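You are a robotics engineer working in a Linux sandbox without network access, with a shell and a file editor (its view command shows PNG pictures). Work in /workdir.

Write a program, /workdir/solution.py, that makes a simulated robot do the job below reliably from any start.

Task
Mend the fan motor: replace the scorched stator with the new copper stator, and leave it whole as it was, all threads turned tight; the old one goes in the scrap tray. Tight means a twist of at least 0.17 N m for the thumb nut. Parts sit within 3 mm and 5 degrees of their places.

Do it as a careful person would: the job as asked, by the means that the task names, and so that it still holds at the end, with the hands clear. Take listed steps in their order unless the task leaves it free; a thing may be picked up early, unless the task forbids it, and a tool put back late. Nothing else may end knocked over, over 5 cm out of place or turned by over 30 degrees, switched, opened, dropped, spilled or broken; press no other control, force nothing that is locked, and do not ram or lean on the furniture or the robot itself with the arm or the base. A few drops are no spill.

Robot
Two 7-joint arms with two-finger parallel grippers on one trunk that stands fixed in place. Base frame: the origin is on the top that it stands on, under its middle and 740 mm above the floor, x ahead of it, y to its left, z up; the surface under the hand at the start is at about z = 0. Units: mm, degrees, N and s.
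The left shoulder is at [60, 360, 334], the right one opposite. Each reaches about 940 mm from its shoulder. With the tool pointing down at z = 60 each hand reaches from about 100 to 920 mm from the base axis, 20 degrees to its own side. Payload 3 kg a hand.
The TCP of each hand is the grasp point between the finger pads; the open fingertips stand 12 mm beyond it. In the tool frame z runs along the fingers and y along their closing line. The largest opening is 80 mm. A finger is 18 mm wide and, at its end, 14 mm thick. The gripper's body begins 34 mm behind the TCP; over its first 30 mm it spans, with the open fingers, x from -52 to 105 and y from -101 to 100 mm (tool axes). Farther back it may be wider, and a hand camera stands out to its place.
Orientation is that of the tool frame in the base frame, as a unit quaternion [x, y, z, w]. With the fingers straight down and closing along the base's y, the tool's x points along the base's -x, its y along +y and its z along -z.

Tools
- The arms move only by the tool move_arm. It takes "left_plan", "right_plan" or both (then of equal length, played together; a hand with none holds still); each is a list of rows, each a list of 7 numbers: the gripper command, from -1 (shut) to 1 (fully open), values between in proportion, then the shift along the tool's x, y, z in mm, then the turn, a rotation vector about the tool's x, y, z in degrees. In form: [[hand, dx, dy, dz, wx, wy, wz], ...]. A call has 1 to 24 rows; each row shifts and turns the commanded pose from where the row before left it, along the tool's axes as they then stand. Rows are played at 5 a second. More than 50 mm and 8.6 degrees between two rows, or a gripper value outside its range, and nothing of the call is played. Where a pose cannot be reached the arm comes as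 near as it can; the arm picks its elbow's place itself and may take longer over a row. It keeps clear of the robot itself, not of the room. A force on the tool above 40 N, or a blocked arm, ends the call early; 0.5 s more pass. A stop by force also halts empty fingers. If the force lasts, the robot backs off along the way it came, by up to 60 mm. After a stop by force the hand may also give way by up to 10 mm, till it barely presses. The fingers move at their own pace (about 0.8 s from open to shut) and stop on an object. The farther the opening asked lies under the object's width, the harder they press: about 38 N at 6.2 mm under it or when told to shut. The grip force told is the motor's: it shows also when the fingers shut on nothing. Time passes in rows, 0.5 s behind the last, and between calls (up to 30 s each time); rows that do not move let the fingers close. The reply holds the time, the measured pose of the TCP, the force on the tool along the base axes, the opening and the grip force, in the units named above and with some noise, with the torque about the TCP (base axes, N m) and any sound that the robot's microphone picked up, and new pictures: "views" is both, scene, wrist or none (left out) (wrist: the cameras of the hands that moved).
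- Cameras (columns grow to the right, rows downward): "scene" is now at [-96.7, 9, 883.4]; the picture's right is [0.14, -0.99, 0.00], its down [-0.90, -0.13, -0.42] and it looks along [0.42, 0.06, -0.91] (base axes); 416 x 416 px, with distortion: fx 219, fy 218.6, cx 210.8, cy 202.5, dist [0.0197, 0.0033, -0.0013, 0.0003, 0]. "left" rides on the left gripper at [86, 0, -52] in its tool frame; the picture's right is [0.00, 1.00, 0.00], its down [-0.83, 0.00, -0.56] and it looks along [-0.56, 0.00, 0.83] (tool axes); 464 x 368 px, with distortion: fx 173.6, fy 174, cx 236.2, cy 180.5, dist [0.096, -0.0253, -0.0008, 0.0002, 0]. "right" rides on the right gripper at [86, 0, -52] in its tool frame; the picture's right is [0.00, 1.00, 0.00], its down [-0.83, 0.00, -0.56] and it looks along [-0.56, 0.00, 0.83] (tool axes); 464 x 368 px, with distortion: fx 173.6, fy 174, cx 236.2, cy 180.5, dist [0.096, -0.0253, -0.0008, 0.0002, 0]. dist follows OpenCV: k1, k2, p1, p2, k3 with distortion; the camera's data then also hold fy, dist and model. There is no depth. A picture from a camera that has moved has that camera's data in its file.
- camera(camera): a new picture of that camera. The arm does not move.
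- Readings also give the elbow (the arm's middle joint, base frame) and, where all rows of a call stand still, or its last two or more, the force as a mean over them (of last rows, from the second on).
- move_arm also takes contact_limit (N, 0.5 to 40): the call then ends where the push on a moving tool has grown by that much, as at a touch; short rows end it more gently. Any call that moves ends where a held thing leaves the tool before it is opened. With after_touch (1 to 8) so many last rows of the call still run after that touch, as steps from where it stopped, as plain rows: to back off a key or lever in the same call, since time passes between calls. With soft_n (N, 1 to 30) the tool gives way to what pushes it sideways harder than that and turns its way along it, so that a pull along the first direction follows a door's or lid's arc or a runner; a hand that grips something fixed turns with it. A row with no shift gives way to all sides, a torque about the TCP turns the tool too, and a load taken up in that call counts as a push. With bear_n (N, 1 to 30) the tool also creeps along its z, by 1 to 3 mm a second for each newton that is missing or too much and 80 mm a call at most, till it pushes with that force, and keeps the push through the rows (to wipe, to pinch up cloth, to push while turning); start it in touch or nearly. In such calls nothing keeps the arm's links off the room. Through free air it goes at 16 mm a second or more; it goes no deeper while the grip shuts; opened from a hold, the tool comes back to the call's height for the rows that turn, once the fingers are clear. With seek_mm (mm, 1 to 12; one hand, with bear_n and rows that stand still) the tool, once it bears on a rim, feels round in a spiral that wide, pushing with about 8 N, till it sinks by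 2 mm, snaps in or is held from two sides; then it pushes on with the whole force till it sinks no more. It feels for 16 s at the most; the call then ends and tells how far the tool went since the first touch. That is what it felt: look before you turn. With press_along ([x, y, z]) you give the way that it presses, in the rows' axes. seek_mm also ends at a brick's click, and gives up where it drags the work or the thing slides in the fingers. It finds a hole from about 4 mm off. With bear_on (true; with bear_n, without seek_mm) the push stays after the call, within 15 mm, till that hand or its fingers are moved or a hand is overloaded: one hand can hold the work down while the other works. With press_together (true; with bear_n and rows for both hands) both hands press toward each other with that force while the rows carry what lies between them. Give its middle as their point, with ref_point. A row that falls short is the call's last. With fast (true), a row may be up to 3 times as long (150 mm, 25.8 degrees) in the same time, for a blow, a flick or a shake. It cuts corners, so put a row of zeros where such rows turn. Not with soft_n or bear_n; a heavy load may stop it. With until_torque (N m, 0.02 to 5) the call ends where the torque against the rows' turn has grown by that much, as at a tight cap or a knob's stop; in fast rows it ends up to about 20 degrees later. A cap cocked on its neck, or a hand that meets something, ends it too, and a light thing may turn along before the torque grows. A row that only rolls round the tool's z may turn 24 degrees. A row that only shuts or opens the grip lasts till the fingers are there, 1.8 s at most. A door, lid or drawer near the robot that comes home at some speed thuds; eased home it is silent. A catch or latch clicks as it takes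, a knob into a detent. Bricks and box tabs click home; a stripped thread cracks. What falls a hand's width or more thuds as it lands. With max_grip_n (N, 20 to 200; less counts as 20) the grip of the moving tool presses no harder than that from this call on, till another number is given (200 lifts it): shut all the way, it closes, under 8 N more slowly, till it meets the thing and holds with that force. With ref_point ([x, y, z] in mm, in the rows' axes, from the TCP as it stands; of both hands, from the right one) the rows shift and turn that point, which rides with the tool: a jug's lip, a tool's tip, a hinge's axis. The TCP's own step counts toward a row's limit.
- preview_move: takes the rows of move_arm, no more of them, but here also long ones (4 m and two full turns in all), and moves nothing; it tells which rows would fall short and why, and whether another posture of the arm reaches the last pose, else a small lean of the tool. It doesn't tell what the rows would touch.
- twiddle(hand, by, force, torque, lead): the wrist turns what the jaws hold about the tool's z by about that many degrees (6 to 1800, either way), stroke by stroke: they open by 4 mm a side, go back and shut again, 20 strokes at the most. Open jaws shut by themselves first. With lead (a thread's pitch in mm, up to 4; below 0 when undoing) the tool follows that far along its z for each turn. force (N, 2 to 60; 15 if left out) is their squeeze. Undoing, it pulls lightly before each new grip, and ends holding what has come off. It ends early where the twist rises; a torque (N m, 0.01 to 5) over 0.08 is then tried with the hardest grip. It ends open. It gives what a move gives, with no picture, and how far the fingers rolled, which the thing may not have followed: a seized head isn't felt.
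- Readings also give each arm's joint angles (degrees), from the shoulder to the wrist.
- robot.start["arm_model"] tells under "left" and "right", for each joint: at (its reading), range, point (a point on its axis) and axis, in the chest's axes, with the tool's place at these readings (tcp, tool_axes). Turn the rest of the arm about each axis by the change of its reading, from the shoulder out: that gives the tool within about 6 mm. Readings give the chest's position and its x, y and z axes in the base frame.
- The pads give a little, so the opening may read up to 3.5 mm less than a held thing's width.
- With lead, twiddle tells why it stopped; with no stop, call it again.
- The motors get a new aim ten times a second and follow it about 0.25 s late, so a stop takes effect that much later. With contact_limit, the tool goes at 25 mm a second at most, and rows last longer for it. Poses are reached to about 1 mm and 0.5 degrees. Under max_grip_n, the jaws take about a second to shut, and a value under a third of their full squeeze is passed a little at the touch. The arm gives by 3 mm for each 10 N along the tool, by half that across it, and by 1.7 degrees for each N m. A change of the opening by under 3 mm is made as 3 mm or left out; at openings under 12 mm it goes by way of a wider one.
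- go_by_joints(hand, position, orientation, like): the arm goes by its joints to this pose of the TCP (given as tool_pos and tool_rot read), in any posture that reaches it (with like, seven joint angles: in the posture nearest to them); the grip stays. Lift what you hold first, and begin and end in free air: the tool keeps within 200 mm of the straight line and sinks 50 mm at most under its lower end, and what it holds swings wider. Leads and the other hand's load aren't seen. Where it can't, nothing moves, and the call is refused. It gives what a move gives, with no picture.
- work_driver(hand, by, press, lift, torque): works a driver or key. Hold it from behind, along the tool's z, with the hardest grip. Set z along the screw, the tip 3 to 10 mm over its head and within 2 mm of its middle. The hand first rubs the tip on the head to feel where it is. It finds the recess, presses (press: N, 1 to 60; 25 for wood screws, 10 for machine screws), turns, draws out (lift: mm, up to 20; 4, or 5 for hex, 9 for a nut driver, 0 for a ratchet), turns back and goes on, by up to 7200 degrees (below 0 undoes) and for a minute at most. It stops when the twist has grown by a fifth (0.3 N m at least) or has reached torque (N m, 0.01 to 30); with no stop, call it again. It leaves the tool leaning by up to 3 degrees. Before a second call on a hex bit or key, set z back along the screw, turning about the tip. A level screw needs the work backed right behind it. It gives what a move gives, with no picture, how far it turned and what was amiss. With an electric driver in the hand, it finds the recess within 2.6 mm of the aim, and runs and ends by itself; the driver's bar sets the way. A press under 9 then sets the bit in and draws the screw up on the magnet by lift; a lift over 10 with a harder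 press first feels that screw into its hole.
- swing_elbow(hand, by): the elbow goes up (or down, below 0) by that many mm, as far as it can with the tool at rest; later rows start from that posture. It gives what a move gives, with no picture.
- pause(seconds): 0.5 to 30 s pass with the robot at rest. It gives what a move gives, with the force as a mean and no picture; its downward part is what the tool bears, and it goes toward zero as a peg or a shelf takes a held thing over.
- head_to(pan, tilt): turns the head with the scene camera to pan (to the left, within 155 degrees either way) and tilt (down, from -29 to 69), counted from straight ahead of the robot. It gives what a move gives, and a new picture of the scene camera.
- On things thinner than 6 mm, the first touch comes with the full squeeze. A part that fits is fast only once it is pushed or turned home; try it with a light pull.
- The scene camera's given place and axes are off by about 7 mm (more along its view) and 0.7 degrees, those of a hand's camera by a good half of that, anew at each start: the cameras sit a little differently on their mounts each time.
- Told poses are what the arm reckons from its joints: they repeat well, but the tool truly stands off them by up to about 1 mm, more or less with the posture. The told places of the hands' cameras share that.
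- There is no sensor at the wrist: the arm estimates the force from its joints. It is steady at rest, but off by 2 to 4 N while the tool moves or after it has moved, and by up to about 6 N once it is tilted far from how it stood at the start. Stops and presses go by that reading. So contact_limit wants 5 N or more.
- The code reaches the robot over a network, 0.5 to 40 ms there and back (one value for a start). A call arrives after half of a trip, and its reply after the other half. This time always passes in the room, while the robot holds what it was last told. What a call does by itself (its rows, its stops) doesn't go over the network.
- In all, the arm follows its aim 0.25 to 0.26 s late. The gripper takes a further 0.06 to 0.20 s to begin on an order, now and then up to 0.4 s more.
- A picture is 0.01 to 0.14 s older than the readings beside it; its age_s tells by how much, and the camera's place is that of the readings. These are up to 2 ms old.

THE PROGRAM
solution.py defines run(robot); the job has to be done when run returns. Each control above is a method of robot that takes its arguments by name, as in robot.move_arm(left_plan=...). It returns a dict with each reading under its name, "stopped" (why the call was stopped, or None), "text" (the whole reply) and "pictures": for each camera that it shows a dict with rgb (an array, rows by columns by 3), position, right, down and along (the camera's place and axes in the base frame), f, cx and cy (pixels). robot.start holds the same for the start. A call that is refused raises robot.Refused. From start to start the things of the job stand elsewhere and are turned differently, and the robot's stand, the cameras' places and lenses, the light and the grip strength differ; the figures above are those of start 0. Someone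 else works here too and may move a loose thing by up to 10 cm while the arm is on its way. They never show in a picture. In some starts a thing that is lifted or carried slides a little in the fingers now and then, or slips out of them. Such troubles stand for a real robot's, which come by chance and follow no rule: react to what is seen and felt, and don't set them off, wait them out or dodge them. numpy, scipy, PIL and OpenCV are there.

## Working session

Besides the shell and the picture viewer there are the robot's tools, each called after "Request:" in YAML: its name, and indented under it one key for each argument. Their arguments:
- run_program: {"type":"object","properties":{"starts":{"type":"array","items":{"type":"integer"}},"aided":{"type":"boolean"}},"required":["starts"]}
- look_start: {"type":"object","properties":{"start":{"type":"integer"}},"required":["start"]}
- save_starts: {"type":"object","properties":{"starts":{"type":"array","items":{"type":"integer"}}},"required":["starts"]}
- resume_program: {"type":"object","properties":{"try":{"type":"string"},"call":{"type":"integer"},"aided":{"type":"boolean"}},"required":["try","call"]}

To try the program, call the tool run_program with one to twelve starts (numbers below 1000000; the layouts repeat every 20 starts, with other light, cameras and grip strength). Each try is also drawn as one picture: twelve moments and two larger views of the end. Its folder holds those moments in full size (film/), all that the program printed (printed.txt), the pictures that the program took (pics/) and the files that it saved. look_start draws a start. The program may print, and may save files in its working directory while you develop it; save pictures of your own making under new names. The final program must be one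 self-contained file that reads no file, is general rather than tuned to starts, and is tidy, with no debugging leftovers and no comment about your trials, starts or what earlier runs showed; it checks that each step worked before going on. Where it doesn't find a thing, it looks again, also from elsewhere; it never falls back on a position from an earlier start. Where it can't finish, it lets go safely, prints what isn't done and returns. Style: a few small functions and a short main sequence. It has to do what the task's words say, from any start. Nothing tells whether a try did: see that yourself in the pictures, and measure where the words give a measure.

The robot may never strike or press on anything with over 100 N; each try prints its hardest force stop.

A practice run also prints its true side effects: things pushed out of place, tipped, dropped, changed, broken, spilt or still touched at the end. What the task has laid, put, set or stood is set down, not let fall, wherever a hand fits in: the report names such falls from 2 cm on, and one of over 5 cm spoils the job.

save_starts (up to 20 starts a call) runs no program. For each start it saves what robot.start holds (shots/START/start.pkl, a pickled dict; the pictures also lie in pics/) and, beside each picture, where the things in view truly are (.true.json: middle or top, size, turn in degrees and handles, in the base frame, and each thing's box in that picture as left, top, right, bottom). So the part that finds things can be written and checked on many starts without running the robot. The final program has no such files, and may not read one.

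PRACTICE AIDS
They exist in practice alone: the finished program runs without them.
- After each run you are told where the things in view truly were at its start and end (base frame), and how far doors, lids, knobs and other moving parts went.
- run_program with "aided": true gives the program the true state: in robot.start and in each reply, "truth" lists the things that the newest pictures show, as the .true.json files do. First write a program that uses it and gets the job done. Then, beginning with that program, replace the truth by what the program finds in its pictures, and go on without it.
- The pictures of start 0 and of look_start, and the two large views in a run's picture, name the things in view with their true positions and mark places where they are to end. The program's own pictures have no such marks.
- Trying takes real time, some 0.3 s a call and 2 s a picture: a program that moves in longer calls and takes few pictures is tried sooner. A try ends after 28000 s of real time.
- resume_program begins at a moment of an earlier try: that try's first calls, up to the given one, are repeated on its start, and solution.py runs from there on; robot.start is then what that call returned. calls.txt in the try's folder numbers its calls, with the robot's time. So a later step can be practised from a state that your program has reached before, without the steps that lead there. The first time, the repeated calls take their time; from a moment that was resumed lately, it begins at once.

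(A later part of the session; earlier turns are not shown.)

```bash
cd /workdir && cat src/e_job.py
```

```text
# ------------------------------------------------------------------ taking and putting

HELD = (0.15, 0.15, 5, 0.1, 4, 0.1)  # how far a held part may slide in the fingers
TRIES = 8


def turns(period):
    return [frame(yaw=yaw) for yaw in range(0, 360, period or 15)]


def hover(bench, hand, stance, opening, least):
    """The stance above the given one at which the hand and its load are clear of all that stands below."""
    clear = least_height(bench.heights(12), hand.skin(opening, stance), stance)[0]
    return raised(stance, max(least, clear - stance[2]))


def approach(bench, hand, part, grips, opening, but):
    """Brings the open fingers round a part in one of the grips, following it if it has been moved."""
    for _ in range(TRIES):
        index, stance = choose(bench, hand, [part.pose @ grip for grip in grips], opening, but)
        hand.grip(opening)
        travel(bench, hand, hover(bench, hand, stance, opening, 50))
        if not look_at(bench, hand, part.root):
            continue
        stance = as_stance(part.pose @ grips[index], stance[3])
        hand.go(raised(stance, 35))
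        blocked = hand.feel(stance, step=4.0)
        if look_at(bench, hand, part.root) and not blocked:
            hand.go(as_stance(part.pose @ grips[index], stance[3]))
            return
        hand.feel(raised(hand.aim, 30), step=5.0)
    raise Setback(f"I cannot get at the {part.name}")


def seen_in_hand(view, hand, part):
    """A part's pose between the fingers, in the hand's frame, as a picture shows it, and how well that fits."""
    pose, fit = refine([view], part, search(view, part, part.pose, (0, 0, 14), 0), HELD, hand.pose)
    return inv(hand.pose) @ pose, fit


def shut_on(hand, part, grip, leeway=3.5):
    """Shuts the fingers, and makes sure that they have met the part."""
    opening = hand.jaws
    hand.grip(0, max_grip_n=200)
    if abs(hand.opening - grip.width) > leeway:
        hand.grip(opening)
        part.lose()
        raise Setback(f"the fingers did not close on the {part.name}")
    hand.hold = grip if abs(hand.opening - grip.width) <= 3.5 else grip._replace(width=hand.opening)


def take_hold(hand, part):
    """Notes that the shut fingers hold a part, which they have squared up, and how it looks there."""
    local = inv(hand.hold.pose)
    local[::2, 3] = (inv(hand.pose) @ part.pose)[::2, 3]
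    part.rest_on(hand, local)
    hand.seen = seen_in_hand(hand.view(), hand, part)[0]


def check_hold(hand, part):
    """Takes account of it if a part has slid in the fingers."""
    view, points = hand.view(), skin(part.kind.shape)
    seen, fit = seen_in_hand(view, hand, part)
    blur = 2.6 if part.kind.colour == "brass" else 1.2
    if (fit > max(SEEN, view.fit(part, hand.pose @ hand.seen) + 0.1)
            and np.abs(apply(seen, points) - apply(hand.seen, points)).max() > blur):
        part.local, hand.seen = seen @ inv(hand.seen) @ part.local, seen


def usual_grips(bench, part):
    period = 180 if part.host is bench.motor and part.kind.period else part.kind.period
    return [turn @ part.kind.grip.pose for turn in turns(period)], min(part.kind.grip.width + 22.0, 80.0)


def take(bench, hand, part):
    approach(bench, employ(bench, hand), part, *usual_grips(bench, part), part.root)
    shut_on(hand, part, part.kind.grip)
    take_hold(hand, part)
    lift_out(bench, hand)


def lift_out(bench, hand):
    hand.go(hover(bench, hand, hand.aim, hand.opening, 10), step=8.0)


def line_up(bench, hand, part, host, seats):
    """Holds a part right above one of its seats on a host; returns that seat and the hand's stance there."""
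    def stance_at(seat):
        return (host.pose if host else np.eye(4)) @ seat @ inv(part.local)

    for _ in range(TRIES):
        index, stance = choose(bench, hand, [stance_at(seat) for seat in seats], hand.opening + 12, host)
        lookout = as_stance(frame(*stance) @ frame(35 * bool(host)), stance[3])
        if clearances(bench, hand, [raised(lookout, 40)], hand.opening, host)[0] < 8:
            lookout = stance
        lookout[2] = max(hover(bench, hand, place, hand.opening, 15)[2] for place in (lookout, stance))
        travel(bench, hand, lookout)
        if not host or look_at(bench, hand, host):
            if hand.hold is part.kind.grip:
                check_hold(hand, part)
            stance = as_stance(stance_at(seats[index]), stance[3])
            hand.go(np.r_[stance[:2], hand.aim[2], stance[3:]], hover(bench, hand, stance, hand.opening, 15), step=12.0)
            return seats[index], stance
    raise Setback(f"I cannot bring the {part.name} to its place")


def lower(hand, stance, seek):
    """Lowers a held part till it stands, feeling for its hole if it stops short; tells whether it is down."""
    hand.feel(raised(stance, -5))
    if seek and hand.stance[2] > stance[2] + 1.8:
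        hand.play([np.zeros(6)] * 4, hand.aim, bear_n=10, seek_mm=4)
        hand.feel(np.r_[hand.aim[:2], stance[2] - 5, hand.aim[3:]])
    return hand.stance[2] < stance[2] + (1.8 if seek else 14)


def put(bench, hand, part, host, seats):
    for _ in range(2):
        seat, stance = line_up(bench, hand, part, host, seats)
        if lower(hand, stance, host in (bench.motor, bench.block)):
            break
        lift_out(bench, hand)
    else:
        raise Setback(f"the {part.name} does not go into its place")
    part.rest_on(host, seat)
    hand.grip(min(hand.hold.width + 12.0, 80.0))
    hand.go(hover(bench, hand, hand.aim, hand.opening, 45), step=15.0)
    if hand.hold is part.kind.grip:
        look_at(bench, hand, part.root)
    else:
        part.lose()


def best_rest(part, local, width):
    """The most upright pose in which a hand that holds a part like this can put it on the table, if any."""
    for tilt in sorted(range(-180, 181, 3), key=abs):
        pitch = wrap(tilt - np.degrees(np.arctan2(local[0, 2], local[2, 2])))
        if abs(pitch) < LEAN and np.abs(np.subtract(part.kind.tilts, abs(tilt))).min() <= part.kind.sway:
            rest = frame(pitch=pitch) @ local
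            rest = part.grounded(frame(*-apply(rest, middle_of(part.kind.shape))) @ rest)
            gap = ground_gap(rest @ inv(local), width)
            if gap >= -0.15 * part.kind.sway:
                return frame(z=max(-gap, 0)) @ rest
    return None


def set_aside(bench, hand, part, hands):
    rest = best_rest(part, part.local, hand.hold.width)
    if rest is None:
        raise Setback(f"I cannot put the {part.name} down as I hold it")
    for place in free_spots(bench, part.radius + 40 * (hand.hold is not part.kind.grip), hands):
        with suppress(OutOfReach):
            put(bench, hand, part, None, [place @ turn @ rest for turn in turns(0)])
        if part.host is not hand:
            return
    raise Setback(f"I find no place for the {part.name}")


def fetch(bench, hand, part):
    """Gets a part into a hand, by way of the other hand and the table if it lies out of reach."""
    other = bench.other(hand)
    if astray(bench, part):
        if bench.bracket.host is bench.motor and norm((part.middle - bench.motor.middle)[:2]) < 200:
            budge(bench, lambda places: np.minimum(norm(places[:, :2, 3] - part.middle[:2], axis=1), 260)
                  + 3 * np.minimum(spare_room(bench, places), 10))
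        part.lose()
        raise Setback(f"I cannot get at the {part.name}")
    if part.host is not hand:
        if hand.ease(part.middle) < min(0, other.ease(part.middle)):
            take(bench, other, part)
            set_aside(bench, other, part, bench.hands)
        take(bench, hand, part)


def set_down(bench, hand):
    """Leaves a hand empty and open."""
    for part in list(hand.riders):
        if hand.hold is ROTOR.grip and not bench.block.riders:
            put(bench, hand, part, bench.block, [frame(z=2) @ turn for turn in turns(0)])
        else:
            set_aside(bench, hand, part, [hand])
    hand.grip(hand.jaws or min(hand.opening + 12.0, 80.0))


def shift(bench, hand, thing, place, yaws):
    """Takes hold of a big thing, from one of several sides, and draws it over the table to another place."""
    grip, opening = thing.kind.grip, min(thing.kind.grip.width + 16.0, 80.0)
    grips = np.array([frame(yaw=yaw) @ grip.pose for yaw in yaws])
    room = np.min([clearances(bench, hand, [as_stance(pose) for pose in frame(*back) @ place @ grips], opening, thing)
                   for back in np.outer((0, 0.3, 0.6), (thing.pose - place)[:3, 3])], axis=0)
    approach(bench, employ(bench, hand), thing, grips[room >= min(room.max() - 5, 20)], opening, thing)
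    shut_on(hand, thing, grip)
    held = inv(hand.pose) @ thing.pose
    goal = as_stance(place @ inv(held), hand.aim[3])
    try:
        hand.go(raised(hand.aim, 6), raised(goal, 6), goal, step=4.0)
    finally:
        thing.local = thing.grounded(frame(*as_stance(hand.pose @ held)[:4]))
    hand.grip(opening)
    hand.go(raised(hand.aim, 45), step=15.0)
    look_at(bench, hand, thing)


def spare_room(bench, places):
    """How much more room than it needs the hand has at the studs, with the motor at each of the places."""
    studs = apply(places, np.outer(STUDS, (1, 0, 0)))
    tall = distances(bench.heights(but=bench.motor) > 130)
    return np.minimum(tall[cells(studs)] - 110, bench.hand.ease(studs) - 10).min(-1)


def budge(bench, merit):
    """Draws the motor, by its bracket, along a free way to a place of much merit that is not crowded or far off."""
    motor, heights = bench.motor, bench.heights(5, bench.motor)
    bench.home = motor.pose if bench.home is None else bench.home
    start, places = rigid(motor.pose[:3, 3], bench.home[:3, :3]), [motor.pose]
    for way in turns(6):
        places += takewhile(lambda place: heights[cells(apply(place, skin(BASE.shape, 8.0)))].max() < 1,
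                            (frame(*length * way[:3, 0]) @ start for length in range(20, 260, 10)))
    spots = np.array(places)[:, :3, 3]
    best = np.argmax(merit(np.array(places)) + np.minimum(distances(heights > 1)[cells(spots)], 130)
                     - 0.2 * norm(spots - spots[0], axis=1))
    if best:
        shift(bench, bench.hand, motor, places[best], [yaw for yaw in range(0, 360, 15) if abs(wrap(yaw, 180)) < 65])


def make_room(bench):
    """Draws the motor clear if it stands too near something tall for the hand to work at it."""
    employ(bench, bench.hand)
    if spare_room(bench, bench.motor.pose) < 0:
        budge(bench, lambda places: np.minimum(spare_room(bench, places), 60))


def put_back(bench):
    """Draws the motor back to its place, if it had to be moved."""
    def away():
        change = as_stance(inv(bench.home) @ bench.motor.pose)
        return norm(change[:2]) > 35 or abs(wrap(change[3], 180)) > 22

    if bench.home is not None and away():
        budge(bench, lambda places: -3 * np.maximum(norm((places - bench.home)[:, :2, 3], axis=1), 20))
        if away():
            raise Setback("the motor is not back in its place")


# ------------------------------------------------------------------ when a part has fallen

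SHIFTS = ((0, 0), (0, 5), (0, 8), (-4, 5), (4, 5), (-4, 8), (4, 8), (-7, 8), (7, 8))  # from a pinch to the hand


def odd_grips(part):
    """All grips on a part as it lies: each with the hand's pose, and a cost for how upright it can then be put down."""
    points = apply(inv(part.pose), part.skin())
    for pinch, lean, shift in product(part.kind.pinches, range(0, 360, 5), SHIFTS):
        grip = Grip(pinch.pose @ frame(pitch=lean) @ frame(shift[0], 0, shift[1]), pinch.width)
        poses = [pose for pose in part.pose @ np.array(turns(part.kind.period)) @ grip.pose
                 if tilt_of(pose) < LEAN and abs(pose[2, 1]) < 0.65 and ground_gap(pose, grip.width + 14) > 1]
        hand = PALM + fingers(grip.width + 6) + fingers(grip.width + 14)
        if poses and gaps(hand, apply(inv(grip.pose), points)).min() > 2:
            rest = best_rest(part, inv(grip.pose), grip.width)
            for pose in poses * (rest is not None):
                leaning = max(tilt_of(pose), tilt_of(rest @ grip.pose))
                yield grip, pose, tilt_of(rest) + 0.2 * leaning + 0.3 * norm(shift) + 30 * abs(pose[2, 1])


def best_grip(bench, hand, part):
    """The cost, grip and stance that suit a part best as it lies, if there is room for any."""
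    options, choices = list(odd_grips(part)), []
    for width in {grip.width for grip, _, _ in options}:
        grips, poses, costs = zip(*(option for option in options if option[0].width == width))
        with suppress(Setback):
            index, stance = choose(bench, hand, poses, width + 14, part, np.array(costs))
            choices.append((costs[index], grips[index], stance))
    return min(choices, key=lambda choice: choice[0], default=None)


def turn_up(bench, part):
    """Picks a part up as it lies and puts it in a free place, upright or nearer to it; tells whether it could."""
    hand, small, pose = employ(bench, bench.hand_for(part.middle)), part.kind in (NUT, COLLAR), part.pose
    choice = best_grip(bench, hand, part)
    if small and not choice:  # to get it out of a corner, any pinch will do
        part.local = frame(*part.middle[:2], part.skin()[:, 2].min())
        choice = best_grip(bench, hand, part)
    if not choice:
        part.local = pose
        return False
    cost, grip, stance = choice
    if cost > 60:  # it will not stand yet, so it is to be put down facing another way
        hand.barred.append(stance)
    before = as_stance(frame(*stance) @ frame(z=25), stance[3])
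    hand.grip(grip.width + 14.0)
    travel(bench, hand, hover(bench, hand, before, hand.opening, 10))
    if hand.feel(before, step=4.0) or hand.feel(stance, step=3.0):
        hand.barred.append(stance)
        hand.feel(as_stance(hand.pose @ frame(z=25), stance[3]), step=4.0)
        part.lose()
        raise Setback(f"something is in the way at the {part.name}")
    hand.go(stance)
    shut_on(hand, part, grip, 11 if small else 3.5)
    take_hold(hand, part)
    lift_out(bench, hand)
    if part is bench.rotor and cost < 60 and hand.ease(bench.block.middle) > 0:
        put(bench, hand, part, bench.block, [frame(z=2) @ turn for turn in turns(0)])
    else:
        set_aside(bench, hand, part, [hand])
    return True


def astray(bench, part):
    """Whether a part lies neither in a seat nor upright on the table with room for the usual grip."""
    if part.host:
        return False
    hand, (grips, opening) = bench.hand_for(part.middle), usual_grips(bench, part)
    return (tilt_of(part.pose) > 5 or part.pose[2, 3] + bench.heights(but=part)[cells(part.middle)] > 6
            or clearances(bench, hand, [as_stance(part.pose @ grip) for grip in grips], opening, part).max() < 6)


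def check_pushed(bench, place):
    """Looks whether a fall has pushed the big things near it, and notes where those belong that went far."""
    for thing in (bench.motor, bench.block, bench.tray):
        if norm((thing.middle - place)[:2]) < thing.radius + 100 and not thing.lost:
            before = thing.pose
            inspect(bench, employ(bench, bench.hand_for(thing.middle)), thing, place[2])
            change = as_stance(inv(before) @ thing.pose)
            if thing is not bench.motor and (norm(change[:2]) > 30 or abs(wrap(change[3], 90)) > 18):
                bench.pushed.setdefault(thing, before)


def tidy(bench):
    """Finds what is lost, stands up the fallen parts that a hand gets at, and puts back what they pushed away."""
    for _ in range(TRIES):
        for thing in bench.things:
            if thing.lost:
                find(bench, thing)
        fallen = sorted((part for part in bench.parts if astray(bench, part)), key=lambda part: -part.middle[2])
        if not any(turn_up(bench, part) for part in fallen):
            break
    for thing in [thing for thing in bench.pushed if not thing.riders]:
        home = bench.pushed.pop(thing)
        home = spun(home, 90 * round(as_stance(inv(home) @ thing.pose)[3] / 90))
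        shift(bench, bench.hand_for(thing.middle), thing, home, range(0, 360, 90))


def recover(bench):
    """Frees the hands after a setback, and looks what a fall may have done."""
    for hand in sorted(bench.hands, key=lambda hand: hand.aim[2]):
        set_down(bench, hand)
        park(bench, hand)
    for thing in [thing for thing in bench.things if thing.lost][:1]:
        check_pushed(bench, thing.middle)


def persist(step, bench, *arguments):
    """Tries a step again after a setback, unless there have been too many or the same keeps coming."""
    setbacks = []
    while True:
        try:
            if setbacks:
                recover(bench)
            tidy(bench)
            return step(bench, *arguments)
        except Setback as setback:
            setbacks.append(str(setback))
            if len(setbacks) == 2 * TRIES or setbacks.count(str(setback)) == TRIES / 2:
                raise
            print(f"Trying again: {setback}.")


# ------------------------------------------------------------------ the steps with the loose parts

def stow(bench, part):
    fetch(bench, bench.hand, part)
    set_aside(bench, bench.hand, part, [bench.hand])


def fit(bench, part, host, height, period):
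    fetch(bench, bench.hand, part)
    put(bench, bench.hand, part, host, [frame(z=height) @ turn for turn in turns(period)])


def scrap(bench, part):
    hand = bench.hand_for(bench.tray.middle)
    fetch(bench, hand, part)
    put(bench, hand, part, bench.tray, [frame(z=4) @ turn for turn in turns(0)])


def fit_collar(bench):
    """Slides the collar on to the rotor's shaft, if it has come off."""
    if bench.collar.host is not bench.rotor:
        fit(bench, bench.collar, bench.motor, 85.0, 180)
    bench.collar.rest_on(bench.rotor, frame(z=59))


# ------------------------------------------------------------------ the thumb nuts

PITCH = 1.0
NUT_CLEAR = 34.0
RESISTS = 0.22  # N m; somewhat more than a tight nut has to hold
MOST_TURNING = 360 * ((NUT_FREE - NUT_SEAT) / PITCH + 3)


def stroke_range(bench, hand, nut_pose):
    """The lowest and highest yaw of the longest free roll of a hand on a nut."""
    place = (nut_pose @ NUT.grip.pose)[:3, 3]
    yaws = hand.easy_yaw(place) + np.arange(-ROLL + 5, ROLL - 4, 5)
    free = clearances(bench, hand, [np.r_[place, yaw, 0, 0] for yaw in yaws], NUT_CLEAR, bench.motor) >= 8
    runs = np.flatnonzero(np.diff(np.r_[0, free, 0])).reshape(-1, 2) - (0, 1)
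    if not len(runs) or np.ptp(runs, axis=1).max() < 6:
        raise Setback("there is no room to turn the nut")
    low, high = yaws[runs[np.ptp(runs, axis=1).argmax()]]
    spare = max(0, high - low - 235) / 2
    return low + spare, high - spare


def reach_nut(bench, nut, end):
    """Brings the open fingers round a nut on its stud, at one end of their stroke; returns both ends."""
    ends = stroke_range(bench, employ(bench, bench.hand), nut.pose)
    grip = frame(yaw=ends[end] - as_stance(nut.pose)[3]) @ NUT.grip.pose
    approach(bench, bench.hand, nut, [grip], NUT_CLEAR, bench.motor)
    return ends


def turn_nut(hand, nut, yaw, **options):
    """Turns a gripped nut along its thread, towards a yaw of the hand."""
    before = hand.aim[3]
    hand.go(hand.aim + (0, 0, PITCH * (yaw - before) / 360, yaw - before, 0, 0), **options)
    height = np.clip(nut.local[2, 3] + PITCH * (hand.stance[3] - before) / 360, NUT_SEAT, NUT_FREE)
    nut.local = frame(*nut.local[:2, 3], height)


def stroke(hand, nut, start, end):
    """Grips a nut anew and turns it, though only a little way against resistance; returns how far."""
    aim, last_bit = np.r_[(nut.pose @ NUT.grip.pose)[:3, 3], start, 0, 0], 10 * np.sign(end - start)
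    hand.grip(NUT_CLEAR)
    hand.go(aim)
    shut_on(hand, nut, NUT.grip)
    pulled = hand.stance - aim
    turn_nut(hand, nut, end - last_bit, until_torque=RESISTS)
    turn_nut(hand, nut, hand.aim[3] + last_bit)
    # The nut draws the hand to where its stud truly is.
    nut.root.local = frame(*0.35 * (pulled + hand.stance - aim)[:2]) @ nut.root.local
    return abs(hand.stance[3] - start)


def holds_fast(hand):
    """Tries a gripped nut with a light pull."""
    return hand.go(raised(hand.aim, 5), step=1.5, contact_limit=TOUCH)


def unscrew(bench, nut):
    hand, turned = bench.hand, 0.0
    low, high = reach_nut(bench, nut, 0)
    while turned < MOST_TURNING:
        turned += max(stroke(hand, nut, low, high), 25)
        if nut.local[2, 3] >= NUT_FREE and not holds_fast(hand):
            nut.rest_on(None, hand.pose @ inv(NUT.grip.pose))
            take_hold(hand, nut)
            return lift_out(bench, hand)
    hand.grip(NUT_CLEAR)
    raise Setback("the thumb nut does not come off")


def take_off(bench, nut):
    if nut.host is bench.motor:
        make_room(bench)
        unscrew(bench, nut)
    stow(bench, nut)


def start_thread(bench, nut):
    taken = [other.local[0, 3] for other in bench.nuts if other.host is bench.motor]
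    hand, tip = bench.hand, frame(next(x for x in STUDS if x not in taken), 0, NUT_FREE)
    fetch(bench, hand, nut)
    low, high = stroke_range(bench, hand, bench.motor.pose @ tip)
    stance = line_up(bench, hand, nut, bench.motor, [tip @ frame(yaw=low - as_stance(bench.motor.pose)[3])])[1]
    if lower(hand, stance, False):
        hand.go(np.r_[hand.aim[:3], high, hand.aim[4:]], bear_n=4)  # turned backwards, the nut settles on its stud
        hand.go(np.r_[hand.aim[:3], low, hand.aim[4:]], bear_n=4)
        if holds_fast(hand):
            nut.rest_on(bench.motor, tip @ frame(z=PITCH * (low - high) / 360))
            hand.grip(NUT_CLEAR)
            return hand.go(raised(hand.aim, 30), step=15.0)
    lift_out(bench, hand)
    raise Setback("the thumb nut does not take on its thread")


def tighten(bench, nut):
    """Turns a nut down till it has resisted hard in several strokes in a row; tells whether it has."""
    hand, turned, signs = bench.hand, 0.0, 0
    low, high = reach_nut(bench, nut, 1)
    while turned < MOST_TURNING and signs < 3:
        went = stroke(hand, nut, high, high - 18 if signs else low)
        turned, loaded = turned + max(went, 25), hand.torque
        hand.grip(NUT_CLEAR)
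        signs = signs + 2 if loaded - hand.torque > RESISTS else signs + 1 if went < 15 else 0
    return signs >= 3


def screw_on(bench, nut):
    hand = bench.hand
    make_room(bench)
    if nut.host is not bench.motor:
        start_thread(bench, nut)
    tight = tighten(bench, nut)
    spot(bench.view(hand, bench.motor), bench.motor)
    height = (inv(bench.motor.pose) @ hand.pose @ seen_in_hand(hand.view(), hand, nut)[0])[2, 3]
    hand.go(raised(hand.aim, 40), step=15.0)
    if height > NUT_SEAT + 3:
        unscrew(bench, nut)
        raise Setback("the thumb nut has not run down its thread")
    if not tight:
        raise Setback("the thumb nut does not get tight")


# ------------------------------------------------------------------ the job

def stand_down(bench, hand):
    """Sets down what a hand still holds, in a free place or else where it is, and parks the hand."""
    with suppress(Setback):
        set_down(bench, hand)
    with suppress(Setback):
        for part in list(hand.riders):
            hand.feel(raised(hand.aim, -part.skin()[:, 2].min()))
            part.lose()
            set_down(bench, hand)
        park(bench, hand)


def run(robot):
    bench = Bench(robot)
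    motor, nuts = bench.motor, bench.nuts
    steps = [*(("take a thumb nut off", take_off, nut) for nut in nuts),
             ("take the bracket off", stow, bench.bracket),
             ("stand the rotor in its block", fit, bench.rotor, bench.block, 2.0, 0),
             ("scrap the scorched stator", scrap, bench.old),
             ("fit the new stator", fit, bench.new, motor, 27.0, 180),
             ("fit the rotor", fit, bench.rotor, motor, 18.0, 0),
             ("fit the collar", fit_collar),
             ("fit the bracket", fit, bench.bracket, motor, 58.8, 180),
             *(("screw a thumb nut on tight", screw_on, nut) for nut in nuts),
             ("put the motor back in its place", put_back)]
    try:
        survey(bench)
        while steps:
            persist(steps[0][1], bench, *steps[0][2:])
            del steps[0]
    except Setback as setback:
        print(f"Giving up: {setback}. Not done: {'; '.join(step[0] for step in steps)}.")
    for hand in sorted(bench.hands, key=lambda hand: hand.aim[2]):
        stand_down(bench, hand)
```

```bash
cd /workdir && cat src/c_hand.py src/d_bench.py
```

```text
# ------------------------------------------------------------------ the hands

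TURN_OVER = np.diag([-1.0, 1.0, -1.0, 1.0])  # from a hand's frame to the robot's tool frame, and back
PALM = (Prism(62, 202, 15, 34, 110), Prism(24, 70, 2, 44, 110, 40), Prism(76, 50, 3, 34, 80, -67))
WRIST = (disc(100, 110, 165), disc(240, 165, 260))
PALM_ROW = 318  # from this row on, a hand's picture shows its own body
NEAREST, FARTHEST = 295.0, 810.0  # where an upright hand works well, counted from its shoulder
ACROSS = 200.0  # how near it may come to the other shoulder
PAST = 95.0  # and how near its arm may pass the middle of the mast
SPANS = np.array([217.0, 712.0])  # from the shoulder to the wrist, with the elbow folded and stretched
WRIST_OFFSET = (88.0, 127.0)  # the place of an upright hand, outwards and upwards, if its wrist were at the shoulder
ROLL = 145.0  # how far a wrist may roll to either side
LEAN = 62.0  # and how far a hand may lean
TOUCH = 7.0


def fingers(opening):
    half = round(opening / 2)
    return tuple(prism for side in (-1, 1) for prism in (Prism(18, 15, 1, -12, 6, 0, side * (half + 7.5)),
                                                         Prism(22, 28, 1, 6, 34, 0, side * (half + 19))))


def leans(stances):
    return np.abs(np.array(stances)[..., 4:]).max() > 12


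def kinship(stances, other):
    return np.exp(-norm((stances - other) / (60, 60, 300, 30, 15, 15), axis=-1) ** 2)


def body(stances):
    """The hand behind its fingers; with the wrist, if it leans in any of the stances."""
    return PALM + WRIST if leans(stances) else PALM


def ground_gap(pose, opening):
    """How far a hand can sink till its fingers touch the table or its body comes close to it."""
    return min(skin(shape, 9.0).dot(pose[2, :3]).min() + pose[2, 3] - margin
               for shape, margin in ((fingers(opening), 0), (PALM + WRIST, 5)))


class Hand:
    """One arm: where it is, what it holds, and its plain moves."""

    def __init__(self, robot, side):
        self.robot, self.side, self.sign = robot, side, 1 if side == "left" else -1
        self.shoulder = np.array([60.0, 360.0 * self.sign])
        self.mount, self.calibrated, self.barred = np.eye(4), False, []
        self.riders, self.hold, self.seen = [], None, None
        self.read(robot.start)
        self.aim, self.jaws = self.stance, 80.0

    def read(self, reply):
        self.joints, self.opening = reply[self.side + "_joint angles"], reply[self.side + "_opening"]
        self.torque = reply[self.side + "_wrist_torque"][2]
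        axes = Rotation.from_quat(reply[self.side + "_tool_rot"]).as_matrix()
        self.pose = rigid(reply[self.side + "_tool_pos"], axes) @ TURN_OVER
        self.stance = as_stance(self.pose, self.bearing(self.pose[:3, 3]) + self.sign * self.joints[6])
        return reply

    @property
    def twist(self):
        """How far the arm is from its plain posture, in which it moves and feels best."""
        return max(abs(self.joints[2]), abs(self.joints[4]))

    def bearing(self, place):
        return np.degrees(np.arctan2(place[1] - self.shoulder[1], place[0] - self.shoulder[0]))

    def easy_yaw(self, place):
        """The yaw at which the wrist is in the middle of its range."""
        return self.bearing(place) - 45 * self.sign

    def elbow_room(self, places):
        """How much room the arm has to spare at places, beside the other arm and the mast."""
        out = places[..., :2] - self.shoulder
        share = np.clip(-(out @ self.shoulder) / (1 + norm(out, axis=-1) ** 2), 0, 1)
        return np.minimum(norm(places[..., :2] - self.shoulder * (1, -1), axis=-1) - ACROSS,
                          norm(self.shoulder + share[..., None] * out, axis=-1) - PAST)

    def ease(self, places):
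        """How far places lie inside the hand's working range (below 0: outside)."""
        distance = norm(places[..., :2] - self.shoulder, axis=-1)
        return np.min([distance - NEAREST, FARTHEST - distance, self.elbow_room(places)], axis=0)

    def within_reach(self, stance):
        """An upright stance is shifted to or from the shoulder if the elbow cannot fold or stretch enough for it."""
        out, up = stance[:2] - self.shoulder, stance[2] - WRIST_OFFSET[1]
        distance = np.clip(norm(out), *WRIST_OFFSET[0] + np.sqrt(np.maximum(SPANS ** 2 - up ** 2, 0)))
        return stance if leans(stance) else np.r_[self.shoulder + out * distance / norm(out), stance[2:]]

    def doubt(self, stances):
        """How much stances are like those that have not worked."""
        return sum(kinship(stances, other) for other in self.barred)

    def reaches(self, stance):
        """Whether the arm, once above a stance and turned to its yaw, can get down into it."""
        if norm(self.within_reach(stance) - stance) > 0.5:
            return False
        above = np.r_[stance[:2], max(self.aim[2], 150.0), stance[3], 0, 0]
        poses = [frame(*s) @ TURN_OVER for s in (self.aim, (self.aim + above) / 2, above, raised(stance, 50), stance)]
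        plan = [[self.jaws / 40 - 1, *as_step(inv(before) @ after).tolist()] for before, after in zip(poses, poses[1:])]
        text = self.robot.preview_move(**{self.side + "_plan": plan})["text"]
        any_posture = "(row 1" in text or "(row 2" in text or not leans(stance)
        return "4 (row" not in text or (any_posture and "another posture" in text)

    def skin(self, opening, stances):
        """Points all over the hand and its load."""
        held = [apply(part.local, skin(part.kind.shape)) for part in self.riders]
        return np.vstack([skin(body(stances), 9.0), skin(fingers(opening), 5.0), *held])

    def misses(self, aim):
        """Whether the hand is not at an aim. While it grips something heavy or fixed, it may lag behind more."""
        return np.abs(self.stance - aim).max() > (5 if self.jaws or self.riders else 15)

    def play(self, rows, aim, **options):
        """Plays rows that end at aim, and makes sure that what was held is still there."""
        plan = [[self.jaws / 40 - 1, *map(float, row)] for row in rows]
        reply = self.read(self.robot.move_arm(**{self.side + "_plan": plan}, **options))
        if reply["stopped"] or "bear_n" in options or (np.any(rows) and self.misses(aim)):
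            self.aim = self.stance
        else:  # the arm sticks a little about its aim, so a reading in free air counts only in part
            self.aim = aim + 0.25 * (self.stance - aim) * bool(self.jaws or self.riders)
        for part in self.riders:
            if self.jaws == 0 and self.opening < self.hold.width - 4.5:
                part.lose()
                self.grip(min(self.hold.width + 16.0, 80.0))
                self.go(raised(self.aim, 35), step=12.0)
                raise Setback(f"the {part.name} slipped out of the fingers")
        return reply

    def go(self, *stances, step=45.0, **options):
        """Goes straight from stance to stance; tells whether a touch or twist that was asked for ended it."""
        path = [self.aim]
        for stance in stances:
            change = stance - path[-1]
            only_rolls = norm(change[:3]) < 3 and np.abs(change[4:]).max() < 1
            count = int(max(norm(change[:3]) / step, norm(change[3:]) / (24 if only_rolls else 8))) + 1
            path += list(np.linspace(path[-1], stance, count + 1)[1:])
        path[1:] = map(self.within_reach, path[1:])
        poses = [frame(*stance) @ TURN_OVER for stance in path]
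        rows = [as_step(inv(before) @ after) for before, after in zip(poses, poses[1:])]
        for first in range(0, len(rows), 24):
            stopped = self.play(rows[first:first + 24], path[min(first + 24, len(rows))], **options)["stopped"]
            if stopped and ("contact_limit" in options or "until_torque" in options):
                return True
            if stopped:
                self.barred.append(path[-1])
                self.go(path[max(np.argmin(norm(path - self.aim, axis=1)) - 2, 0)], contact_limit=30)
                raise Setback(f"the {self.side} hand was stopped: {stopped}")
        if self.misses(path[-1]) and "bear_n" not in options:
            self.barred.append(path[-1])
            raise OutOfReach(f"the {self.side} hand fell short of {path[-1].round()}")
        return False

    def feel(self, stance, step=2.0):
        """Goes gently towards a stance; tells whether something is in the way, felt twice over."""
        return all(self.go(stance, step=step, contact_limit=TOUCH) for _ in range(2))

    def grip(self, opening, **options):
        if opening != self.jaws:
            self.jaws = opening
            self.play([np.zeros(6)], self.aim, **options)

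    def view(self):
        """A new picture of the hand's camera, with the hand's own parts masked."""
        view = View(self.play([np.zeros(6)], self.aim, views="wrist")["pictures"][self.side], self.mount)
        view.free[PALM_ROW:] = 0
        view.hide(fingers(self.opening), self.pose, 1)
        return view

    def plain_posture(self, stance):
        """The joint angles for an upright stance with the elbow straight above the forearm."""
        out, up = np.subtract((norm(stance[:2] - self.shoulder), stance[2]), WRIST_OFFSET)
        upper, fore, span = 326.6, 392.8, np.clip(np.hypot(out, up), *SPANS)
        lean = np.degrees(np.arctan2(out, up) - np.arccos((upper ** 2 + span ** 2 - fore ** 2) / (2 * upper * span)))
        bend = np.degrees(np.arccos((span ** 2 - upper ** 2 - fore ** 2) / (2 * upper * fore)))
        bearing = self.bearing(stance)
        return np.array([-self.sign * bearing, lean - 14.6, 0, bend + 26.7, 0, 167.9 - lean - bend,
                         self.sign * (stance[3] - bearing)])

    def swing(self, stance, shoulder=0.0):
        """Goes to a stance high in free air: by the joints into the plain posture, or with the shoulder turned."""
        orientation = Rotation.from_matrix((frame(*stance) @ TURN_OVER)[:3, :3]).as_quat().tolist()
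        like = self.plain_posture(stance) + (shoulder, 0, -shoulder, 0, 0, 0, 0)
        try:
            self.read(self.robot.go_by_joints(hand=self.side, position=stance[:3].tolist(), orientation=orientation,
                                              like=like.tolist()))
            self.aim = self.stance
        except self.robot.Refused:
            self.go(stance)


# ------------------------------------------------------------------ the bench: what is where, and the ways round it

MIDDLE = np.array([270.0, 0.0])
MAST = (disc(116, 0, 55), Prism(152, 60, 8, 0, 110), Prism(112, 52, 15, 0, 460, -46))  # it turns with the head
SHOULDERS = (disc(200, 0, 460, 60, 360), disc(200, 0, 460, 60, -360))
BOUNDS = (Prism(70, 1400, 1, 0, 460, 685), Prism(800, 40, 1, 0, 460, 330, 680))  # the hands keep this side of the walls
TALL = 450.0  # a hand cannot pass over what is taller, and is parked when it is higher
CRUISE = 150.0  # at this height an empty hand passes over all the parts
ALOFT = 190.0  # and at this one also over a tall part that has got caught on the motor
HEAD_POSES = ((0, 65), (35, 62), (-35, 62), (15, 52), (-15, 52))
SEEN = 0.33  # the least agreement of edges at which a thing counts as seen
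FAINT = 0.2  # the same, right where it was expected
SURE = {"grey": 0.3, "copper": 0.35, "black": 0.4, "brass": 0.5}  # the least likeness for a part that was lost


class Bench:
    def __init__(self, robot):
        self.robot, self.hands = robot, [Hand(robot, "right"), Hand(robot, "left")]
        self.leaflet, self.tray = Thing("leaflet", LEAFLET), Thing("scrap tray", TRAY)
        self.motor, self.block = Thing("motor", BASE), Thing("rotor block", BLOCK)
        self.new = Thing("new stator", STATOR)
        self.old = Thing("scorched stator", SCORCHED, self.motor, frame(z=27))
        self.rotor = Thing("rotor", ROTOR, self.motor, frame(z=18))
        self.collar = Thing("collar", COLLAR, self.rotor, frame(z=59))
        self.bracket = Thing("bracket", BRACKET, self.motor, frame(z=58.3))
        self.nuts = [Thing("thumb nut", NUT, self.motor, frame(x, 0, NUT_SEAT)) for x in STUDS]
        self.parts = [self.new, self.old, self.rotor, self.collar, self.bracket, *self.nuts]
        self.things = [self.leaflet, self.tray, self.motor, self.block, *self.parts]
        self.clutter, self.pan, self.pushed, self.home = np.zeros((0, 3)), 0, {}, None

    @property
    def hand(self):
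        """The hand that does the work at the motor."""
        return self.hands[0]

    def other(self, hand):
        return self.hands[hand is self.hand]

    def hand_for(self, place, margin=0):
        return self.hands[int(self.hand.ease(place) < min(margin, self.hands[1].ease(place)))]

    def seats(self, part):
        """The hosts, and the places on them, into which a part fits."""
        return {ROTOR.shape: [(self.motor, frame(z=18)), (self.block, frame(z=2))],
                COLLAR.shape: [(self.rotor, frame(z=z)) for z in range(59, 102, 3)],
                STATOR.shape: [(self.motor, frame(z=27))], BRACKET.shape: [(self.motor, frame(z=58.5))],
                NUT.shape: [(self.motor, frame(x, 0, z)) for x in STUDS for z in np.linspace(NUT_SEAT, NUT_FREE, 4)],
                }.get(part.kind.shape, [])

    def standing(self, but=None):
        return [thing for thing in self.things if not (thing.host or thing.lost or thing is but)]

    def clouds(self, but=None):
        """Points all over the things and the robot's own body, each lot with how well its place is known."""
        return [(self.clutter, 1.0), (apply(frame(yaw=self.pan), skin(MAST)), 8.0), (skin(SHOULDERS + BOUNDS), 8.0),
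                *((thing.skin(), 1.5 if thing is self.motor else 1.0) for thing in self.standing(but))]

    def heights(self, margin=0, but=None):
        """How high all that reaches over the table's cells, widened by a margin."""
        return np.max([cv2.dilate(relief(points), kernel(margin / trust)) for points, trust in self.clouds(but)], axis=0)

    def view(self, hand, thing):
        """A hand's picture in which all that may stand before a thing is masked."""
        view = hand.view()
        for other in self.standing(thing) + hand.riders:
            if other is not thing and norm(other.pose[:2, 3] - view.eye[:2]) < norm(thing.pose[:2, 3] - view.eye[:2]):
                view.hide_thing(other)
            elif other is not thing and other in hand.riders:
                view.hide_thing(other)
        return view


def least_height(heights, points, stance):
    """How high a hand must be over the place of a stance, and whether something too tall is in its way there."""
    placed = apply(frame(*stance), points)
    below = heights[cells(placed)]
    return stance[2] + 11 + (below * (below < TALL) - placed[:, 2]).max(), below.max() >= TALL


def clearances(bench, hand, stances, opening, but):
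    """How much room a hand has to all sides at each of the stances, and on its last way there."""
    points = np.vstack([np.c_[points, np.full(len(points), trust)] for points, trust in bench.clouds(but)])
    points = points[norm(points[:, :3] - np.mean(stances, axis=0)[:3], axis=1) < 330]
    room = []
    for stance in stances:
        shape = [prism._replace(z1=prism.z1 + 25) for prism in fingers(opening) + body(stance)]
        local = apply(inv(frame(*stance)), points[:, :3])
        near = (local[:, 2] > -45) & (norm(local[:, :2], axis=1) < np.minimum(100 + 8 * np.abs(local[:, 2] + 10), 150))
        room.append(np.min(gaps(shape, local[near]) * points[near, 3], initial=36))
    return np.maximum(room, 0)


def choose(bench, hand, poses, opening, but, costs=0):
    """Of the hand's poses that would do, the index and stance of the one with most room and least turning."""
    stances = np.array([as_stance(pose, hand.easy_yaw(pose[:3, 3])) for pose in poses])
    rolls = np.array([abs(stance[3] - hand.easy_yaw(stance)) for stance in stances])
    room = clearances(bench, hand, stances, opening, but)
    merit = -120 / (room + 1) - costs - 0.02 * np.abs(stances[:, 3] - hand.aim[3]) - 0.1 * np.maximum(rolls - 90, 0)
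    merit[(room < 2.5) | (rolls > ROLL)] = -np.inf
    merit += 0.3 * np.minimum(hand.ease(stances) - 15, 0) - 60 * hand.doubt(stances)
    for _ in range(min(np.isfinite(merit).sum(), 60)):
        best = np.argmax(merit)
        if hand.reaches(stances[best]):
            return best, stances[best]
        merit -= 30 * kinship(stances, stances[best])
        merit[best] = -np.inf
    raise OutOfReach(f"the {hand.side} hand has no room at {stances[0, :2].round()}")


def ready(hand):
    return np.r_[MIDDLE, 400.0, hand.easy_yaw(MIDDLE), 0, 0]


def ways(start, goal, slant):
    """Straight and bent ways between two stances, in short steps, that turn the hand evenly, late or early."""
    middle, round_about = (start + goal)[:3] / 2, [90 * frame(yaw=slant + yaw)[:3, 0] for yaw in range(0, 360, 45)]
    places = [middle + (bend, 0, 0) for bend in (0, 70, 140)]
    if norm((goal - start)[:2]) > 50:
        places += [end[:3] + offset for end in (start, goal) for offset in round_about]
    for place in places:
        for share in (0.5, 0, 1) if np.abs(goal - start)[3:].max() > 20 else (0.5,):
            corner = np.r_[place, start[3:] + share * (goal - start)[3:]]
            legs = [np.linspace(a, b, 2 + int(max(norm((b - a)[:2]) / 14, np.abs(b - a)[3:].max() / 7)))
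                    for a, b in ((start, corner), (corner, goal))]
            yield np.vstack([legs[0], legs[1][1:]])


def glide(bench, hand, goal):
    """Goes to a stance, keeping as low as the things on the way allow."""
    heights, points = np.maximum(bench.heights(12), 10), hand.skin(hand.jaws or hand.opening, [hand.aim, goal])
    floor, options = max(min(hand.aim[2], goal[2]), 0 if hand.riders else CRUISE), []
    for way in ways(hand.aim, goal, as_stance(bench.motor.pose)[3]):
        least, blocked = np.array([least_height(heights, points, stance) for stance in way]).T
        way[:, 2] = maximum_filter1d(np.maximum(least, floor), 3)
        cramped = hand.ease(way).min() < min(hand.ease(way[[0, -1]]).min(), 0) - 5
        options.append((len(way) + (way[:, 2] - floor).sum() / 20 + 100 * cramped + 200 * blocked.sum(), way))
    way = min(options, key=lambda option: option[0])[1]
    if way[0, 2] > hand.aim[2] + 2:
        hand.go(way[0], step=20.0)
    hand.go(*way[1:], goal, step=25.0)


def unwind(bench, hand):
    """Brings an arm back into its plain posture, high over the things and well away from the robot's body."""
    place = next(place for place in np.linspace(hand.aim[:2], MIDDLE, 9) if hand.elbow_room(place) > 55)
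    above = hand.within_reach(np.r_[place, max(hand.aim[2], 220.0), hand.aim[3], 0, 0])
    with suppress(OutOfReach):
        glide(bench, hand, above)
    with suppress(OutOfReach):
        hand.swing(above)


def travel(bench, hand, goal):
    if hand.twist > 42:
        unwind(bench, hand)
    glide(bench, hand, goal)
    if hand.twist > (55 if hand.riders else 25) and not leans(goal) and hand.doubt(goal) < 0.5:
        unwind(bench, hand)
        glide(bench, hand, goal)


def stand_back(hand):
    """Swings a raised hand up and out to its own side, with the shoulder's narrow side towards the work."""
    place = np.array([468.0, 469.0 * hand.sign, 744.0])
    hand.swing(np.r_[place, hand.easy_yaw(place), 0, 0], shoulder=75.0)


def park(bench, hand):
    if hand.aim[2] < TALL:
        travel(bench, hand, ready(hand))
        stand_back(hand)


def free_spots(bench, radius, hands):
    """Places on the table, with room all round, that the hands reach; the best first."""
    low, high = (distances(bench.heights() > top) for top in (1, 45))
    ease = np.min([hand.ease(TABLE) for hand in hands], axis=0)
    merit = (3 * np.minimum(low - radius, 40) + 1.5 * np.minimum(high, 120)
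             + np.minimum(6 * ease, np.minimum(ease / 2 + 20, 70))
             - 0.25 * norm(TABLE[..., :2] - bench.motor.pose[:2, 3], axis=-1))
    merit[(TABLE[..., 0] < 90) | (TABLE[..., 0] > 500)] = -np.inf
    for _ in range(6):
        place = TABLE[np.unravel_index(merit.argmax(), merit.shape)]
        yield frame(*place)
        merit[norm(TABLE - place, axis=-1) < 90] = -np.inf


# ------------------------------------------------------------------ finding things

def head_view(bench, pan, tilt):
    bench.pan = pan
    return View(bench.robot.head_to(pan=pan, tilt=tilt)["pictures"]["scene"])


def face_away(bench):
    """Turns the head so that the plate at the mast's foot points away from the motor."""
    head_view(bench, -45 if bench.motor.pose[1, 3] > 0 else 45, 62)


def pick_out(view, thing, near, others=()):
    """Looks for a thing anywhere in a picture; tells whether it was seen."""
    for other in others:
        view.hide_thing(other, 0)
    pose = detect(view, thing, near)
    if pose is not None:
        thing.local = pose
    return pose is not None


def survey(bench):
    """Finds the things on the table with the head's camera, and notes what else stands there."""
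    for hand in bench.hands:
        hand.go(np.r_[hand.aim[:2], max(hand.aim[2], 400.0), hand.aim[3:]])
        stand_back(hand)
    for hand in bench.hands:
        if hand.joints[0] < 40:  # the shoulder has not turned; coming from the middle, it does
            hand.swing(ready(hand))
            stand_back(hand)
    missing = bench.standing()
    for pan, tilt in HEAD_POSES:
        view = head_view(bench, pan, tilt)
        for thing in bench.standing():
            if thing in missing and pick_out(view, thing, MIDDLE):
                missing.remove(thing)
            if thing not in missing:
                view.hide_thing(thing)
        if not missing:
            clutter = cv2.morphologyEx(view.from_above(view.colours[..., 1] > 0.35, 20.0), cv2.MORPH_OPEN, kernel(4))
            bench.clutter = np.vstack([TABLE[clutter > 0] + (0, 0, z) for z in (10, 25, 40)])
            bench.hands.sort(key=lambda hand: -min(hand.ease(t.pose[:3, 3]) for t in (bench.motor, bench.block)))
            return face_away(bench)
    raise Setback("I do not see the " + " or the ".join(thing.name for thing in missing))


def spot(view, thing, slack=STANDING):
    """Looks for a thing where it was and then round there; tells whether it was seen."""
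    found = []
    for reach, spread in ((6, 2), (40, 1600 / thing.radius)):
        guess = search(view, thing, thing.grounded(thing.pose), (reach, reach, 0), min(spread, thing.kind.period / 2))
        found.append(refine([view], thing, guess, slack))
        if found[-1][1] > 0.5 and norm((found[-1][0] - thing.pose)[:2, 3]) < 4:
            break
    pose, fit = max(found, key=lambda entry: entry[1])
    if fit > SEEN:
        thing.local = pose
    return fit > SEEN or (found[0][1] > FAINT and norm((found[0][0] - thing.pose)[:2, 3]) < 3)


def overlooks(bench, hand, place, wishes):
    """Those stances above a place (a roll from the easy yaw, and a shift in the hand's frame) that have room."""
    stances = [as_stance(frame(*place, hand.easy_yaw(place) + roll) @ frame(*shift), hand.easy_yaw(place))
               for roll, *shift in wishes]
    room = clearances(bench, hand, stances, hand.opening, None)
    return [stance for stance, margin in zip(stances, room) if margin >= 20 and hand.ease(stance) > -20]


def vantages(bench, hand, place, count):
    """Stances from which a hand's camera sees a place: one from right above, the others from all round."""
    wishes, chosen = list(product(range(-120, 121, 30), (-20, 50), (-60, 0, 60), (0,))), []
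    height = ALOFT if bench.rotor.lost or bench.bracket.lost else np.clip(place[2] + 85, CRUISE, ALOFT)
    stances = overlooks(bench, hand, np.r_[place[:2], height], wishes)
    eyes = np.array([(frame(*stance) @ frame(-86))[:2, 3] - place[:2] for stance in stances])
    for _ in range(min(count, len(stances))):
        apart = np.min([norm(eyes - eyes[k], axis=1) for k in chosen], axis=0) if chosen else 0
        chosen.append(np.argmax(apart - 0.7 * norm(eyes, axis=1) - 200 * hand.doubt(np.array(stances))))
    return sorted((stances[k] for k in set(chosen)), key=lambda stance: stance[3])


def tour(bench, hand, stances):
    """Brings a hand to one stance after the other, or as near as it gets."""
    for stance in stances:
        with suppress(OutOfReach):
            travel(bench, hand, stance)
        yield stance


def calibrate(bench, hand):
    """Learns how a hand's camera truly sits, from pictures of one thing taken from several sides."""
    wishes = ((-120, 0, 0, 50), (-60, 0, -50, 70), (0, 60, 0, 45), (60, 0, 50, 70), (120, 0, 0, 50))
    rounds = {thing: overlooks(bench, hand, np.r_[thing.middle[:2], max(thing.skin()[:, 2].max(), 90.0)], wishes)
              for thing in (bench.motor, bench.block, bench.tray)}
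    thing, views, sightings = max(rounds, key=lambda thing: min(len(rounds[thing]), 4)), [], []
    for _ in tour(bench, hand, rounds[thing]):
        view = bench.view(hand, thing)
        if spot(view, thing, LOOSE):
            views.append(view)
            sightings.append(view.sighting(thing, thing.pose, 1.2))
            thing.local = thing.grounded(frame(*as_stance(thing.pose)[:4]))
    if len(views) < 3:
        raise Setback(f"the {hand.side} hand's camera does not show the {thing.name} well")
    for _ in range(2):
        start = thing.grounded(thing.pose)
        thing.local, step = solve(sightings, start, frame(*start[:3, 3]), STANDING, MOUNT)
        hand.mount = hand.mount @ nudge(step)
        for view in views:
            view.mount = hand.mount
        sightings = [view.sighting(thing, refine([view], thing, thing.pose, LOOSE)[0], 1.2) for view in views]
    hand.calibrated = True


def hunt(bench, hand, thing):
    """Looks for a big thing that is not where it was: from above with the hand, then with the head."""
    near, others = thing.pose[:2, 3], bench.standing(thing)
    for _ in tour(bench, hand, vantages(bench, hand, np.r_[near, 90.0], 3)):
        if pick_out(hand.view(), thing, near, others + hand.riders):
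            return
    park(bench, hand)
    found = any(pick_out(head_view(bench, *pose), thing, near, others) for pose in HEAD_POSES)
    face_away(bench)
    hand.swing(ready(hand))
    if not found:
        raise Setback(f"I do not find the {thing.name}")


def look_at(bench, hand, thing):
    """Looks at a thing from where the hand is; tells whether it is still about where it was taken to be."""
    before = thing.pose
    if not spot(bench.view(hand, thing), thing):
        hand.barred.append(hand.aim)
        hand.feel(raised(hand.aim, 20), step=5.0)
        if thing in bench.parts:
            thing.lose()
            raise Setback(f"the {thing.name} is not where it was")
        hunt(bench, hand, thing)
        return False
    change = as_step(inv(before) @ thing.pose)
    return norm(change[:3]) < 6 and norm(change[3:]) < 5


def inspect(bench, hand, thing, height=0.0):
    for _ in tour(bench, hand, vantages(bench, hand, np.r_[thing.middle[:2], height], 1)):
        look_at(bench, hand, thing)


def employ(bench, hand):
    """Gets the other hand out of the way; a hand that is new to the work first has a close look at its things."""
    park(bench, bench.other(hand))
    if hand.aim[2] > TALL:
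        hand.swing(ready(hand))
    if not hand.calibrated:
        calibrate(bench, hand)
        for thing in (bench.motor, bench.block, bench.new, bench.tray):
            if thing in bench.standing() and bench.hand_for(thing.middle) is hand:
                inspect(bench, hand, thing, thing.skin()[:, 2].max() - 30)
    return hand


def look_round(bench, place, sought):
    """Pictures of a place from several sides, with all that is known accounted for."""
    hand, views = employ(bench, bench.hand_for(place, 60)), []
    hand.grip(80.0)
    for _ in tour(bench, hand, vantages(bench, hand, place, 4)):
        views.append(hand.view())
        views[-1].account_for(bench.standing(), sought)
    return views


def find(bench, part):
    """Looks for a lost part, first about its last place and then all over the table, and closely where it may be."""
    last, seats = part.middle, bench.seats(part)
    places = sorted(product((110, 280, 450), range(-340, 341, 170), (20,)), key=lambda place: norm(last - place))
    likely = [bench.rotor.middle] * (part is bench.collar) + [last, bench.motor.middle + (0, 0, 50)]
    for place in np.array(likely + places):
        views, host, local, surety = [], None, None, -1.0
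        for spread in (70, 25):
            if not views or norm((part.middle - place)[:2]) > 30:
                views += look_round(bench, part.middle if views else place, part)
            if len(views) > 1:
                near = (place if local is None else part.middle)[:2]
                host, local, fit = locate(views, part, cv2.erode(bench.heights(), np.ones((2, 2))), near, spread, seats)
                part.local = host.pose @ local if host else local
                surety = fit - (0.3 if host else SURE[part.kind.colour])
            if surety < -0.08:
                break
        if surety > 0:
            part.lost = False
            return part.rest_on(host, local)
    part.local = frame(*last)
    raise Setback(f"I do not find the {part.name}")
```

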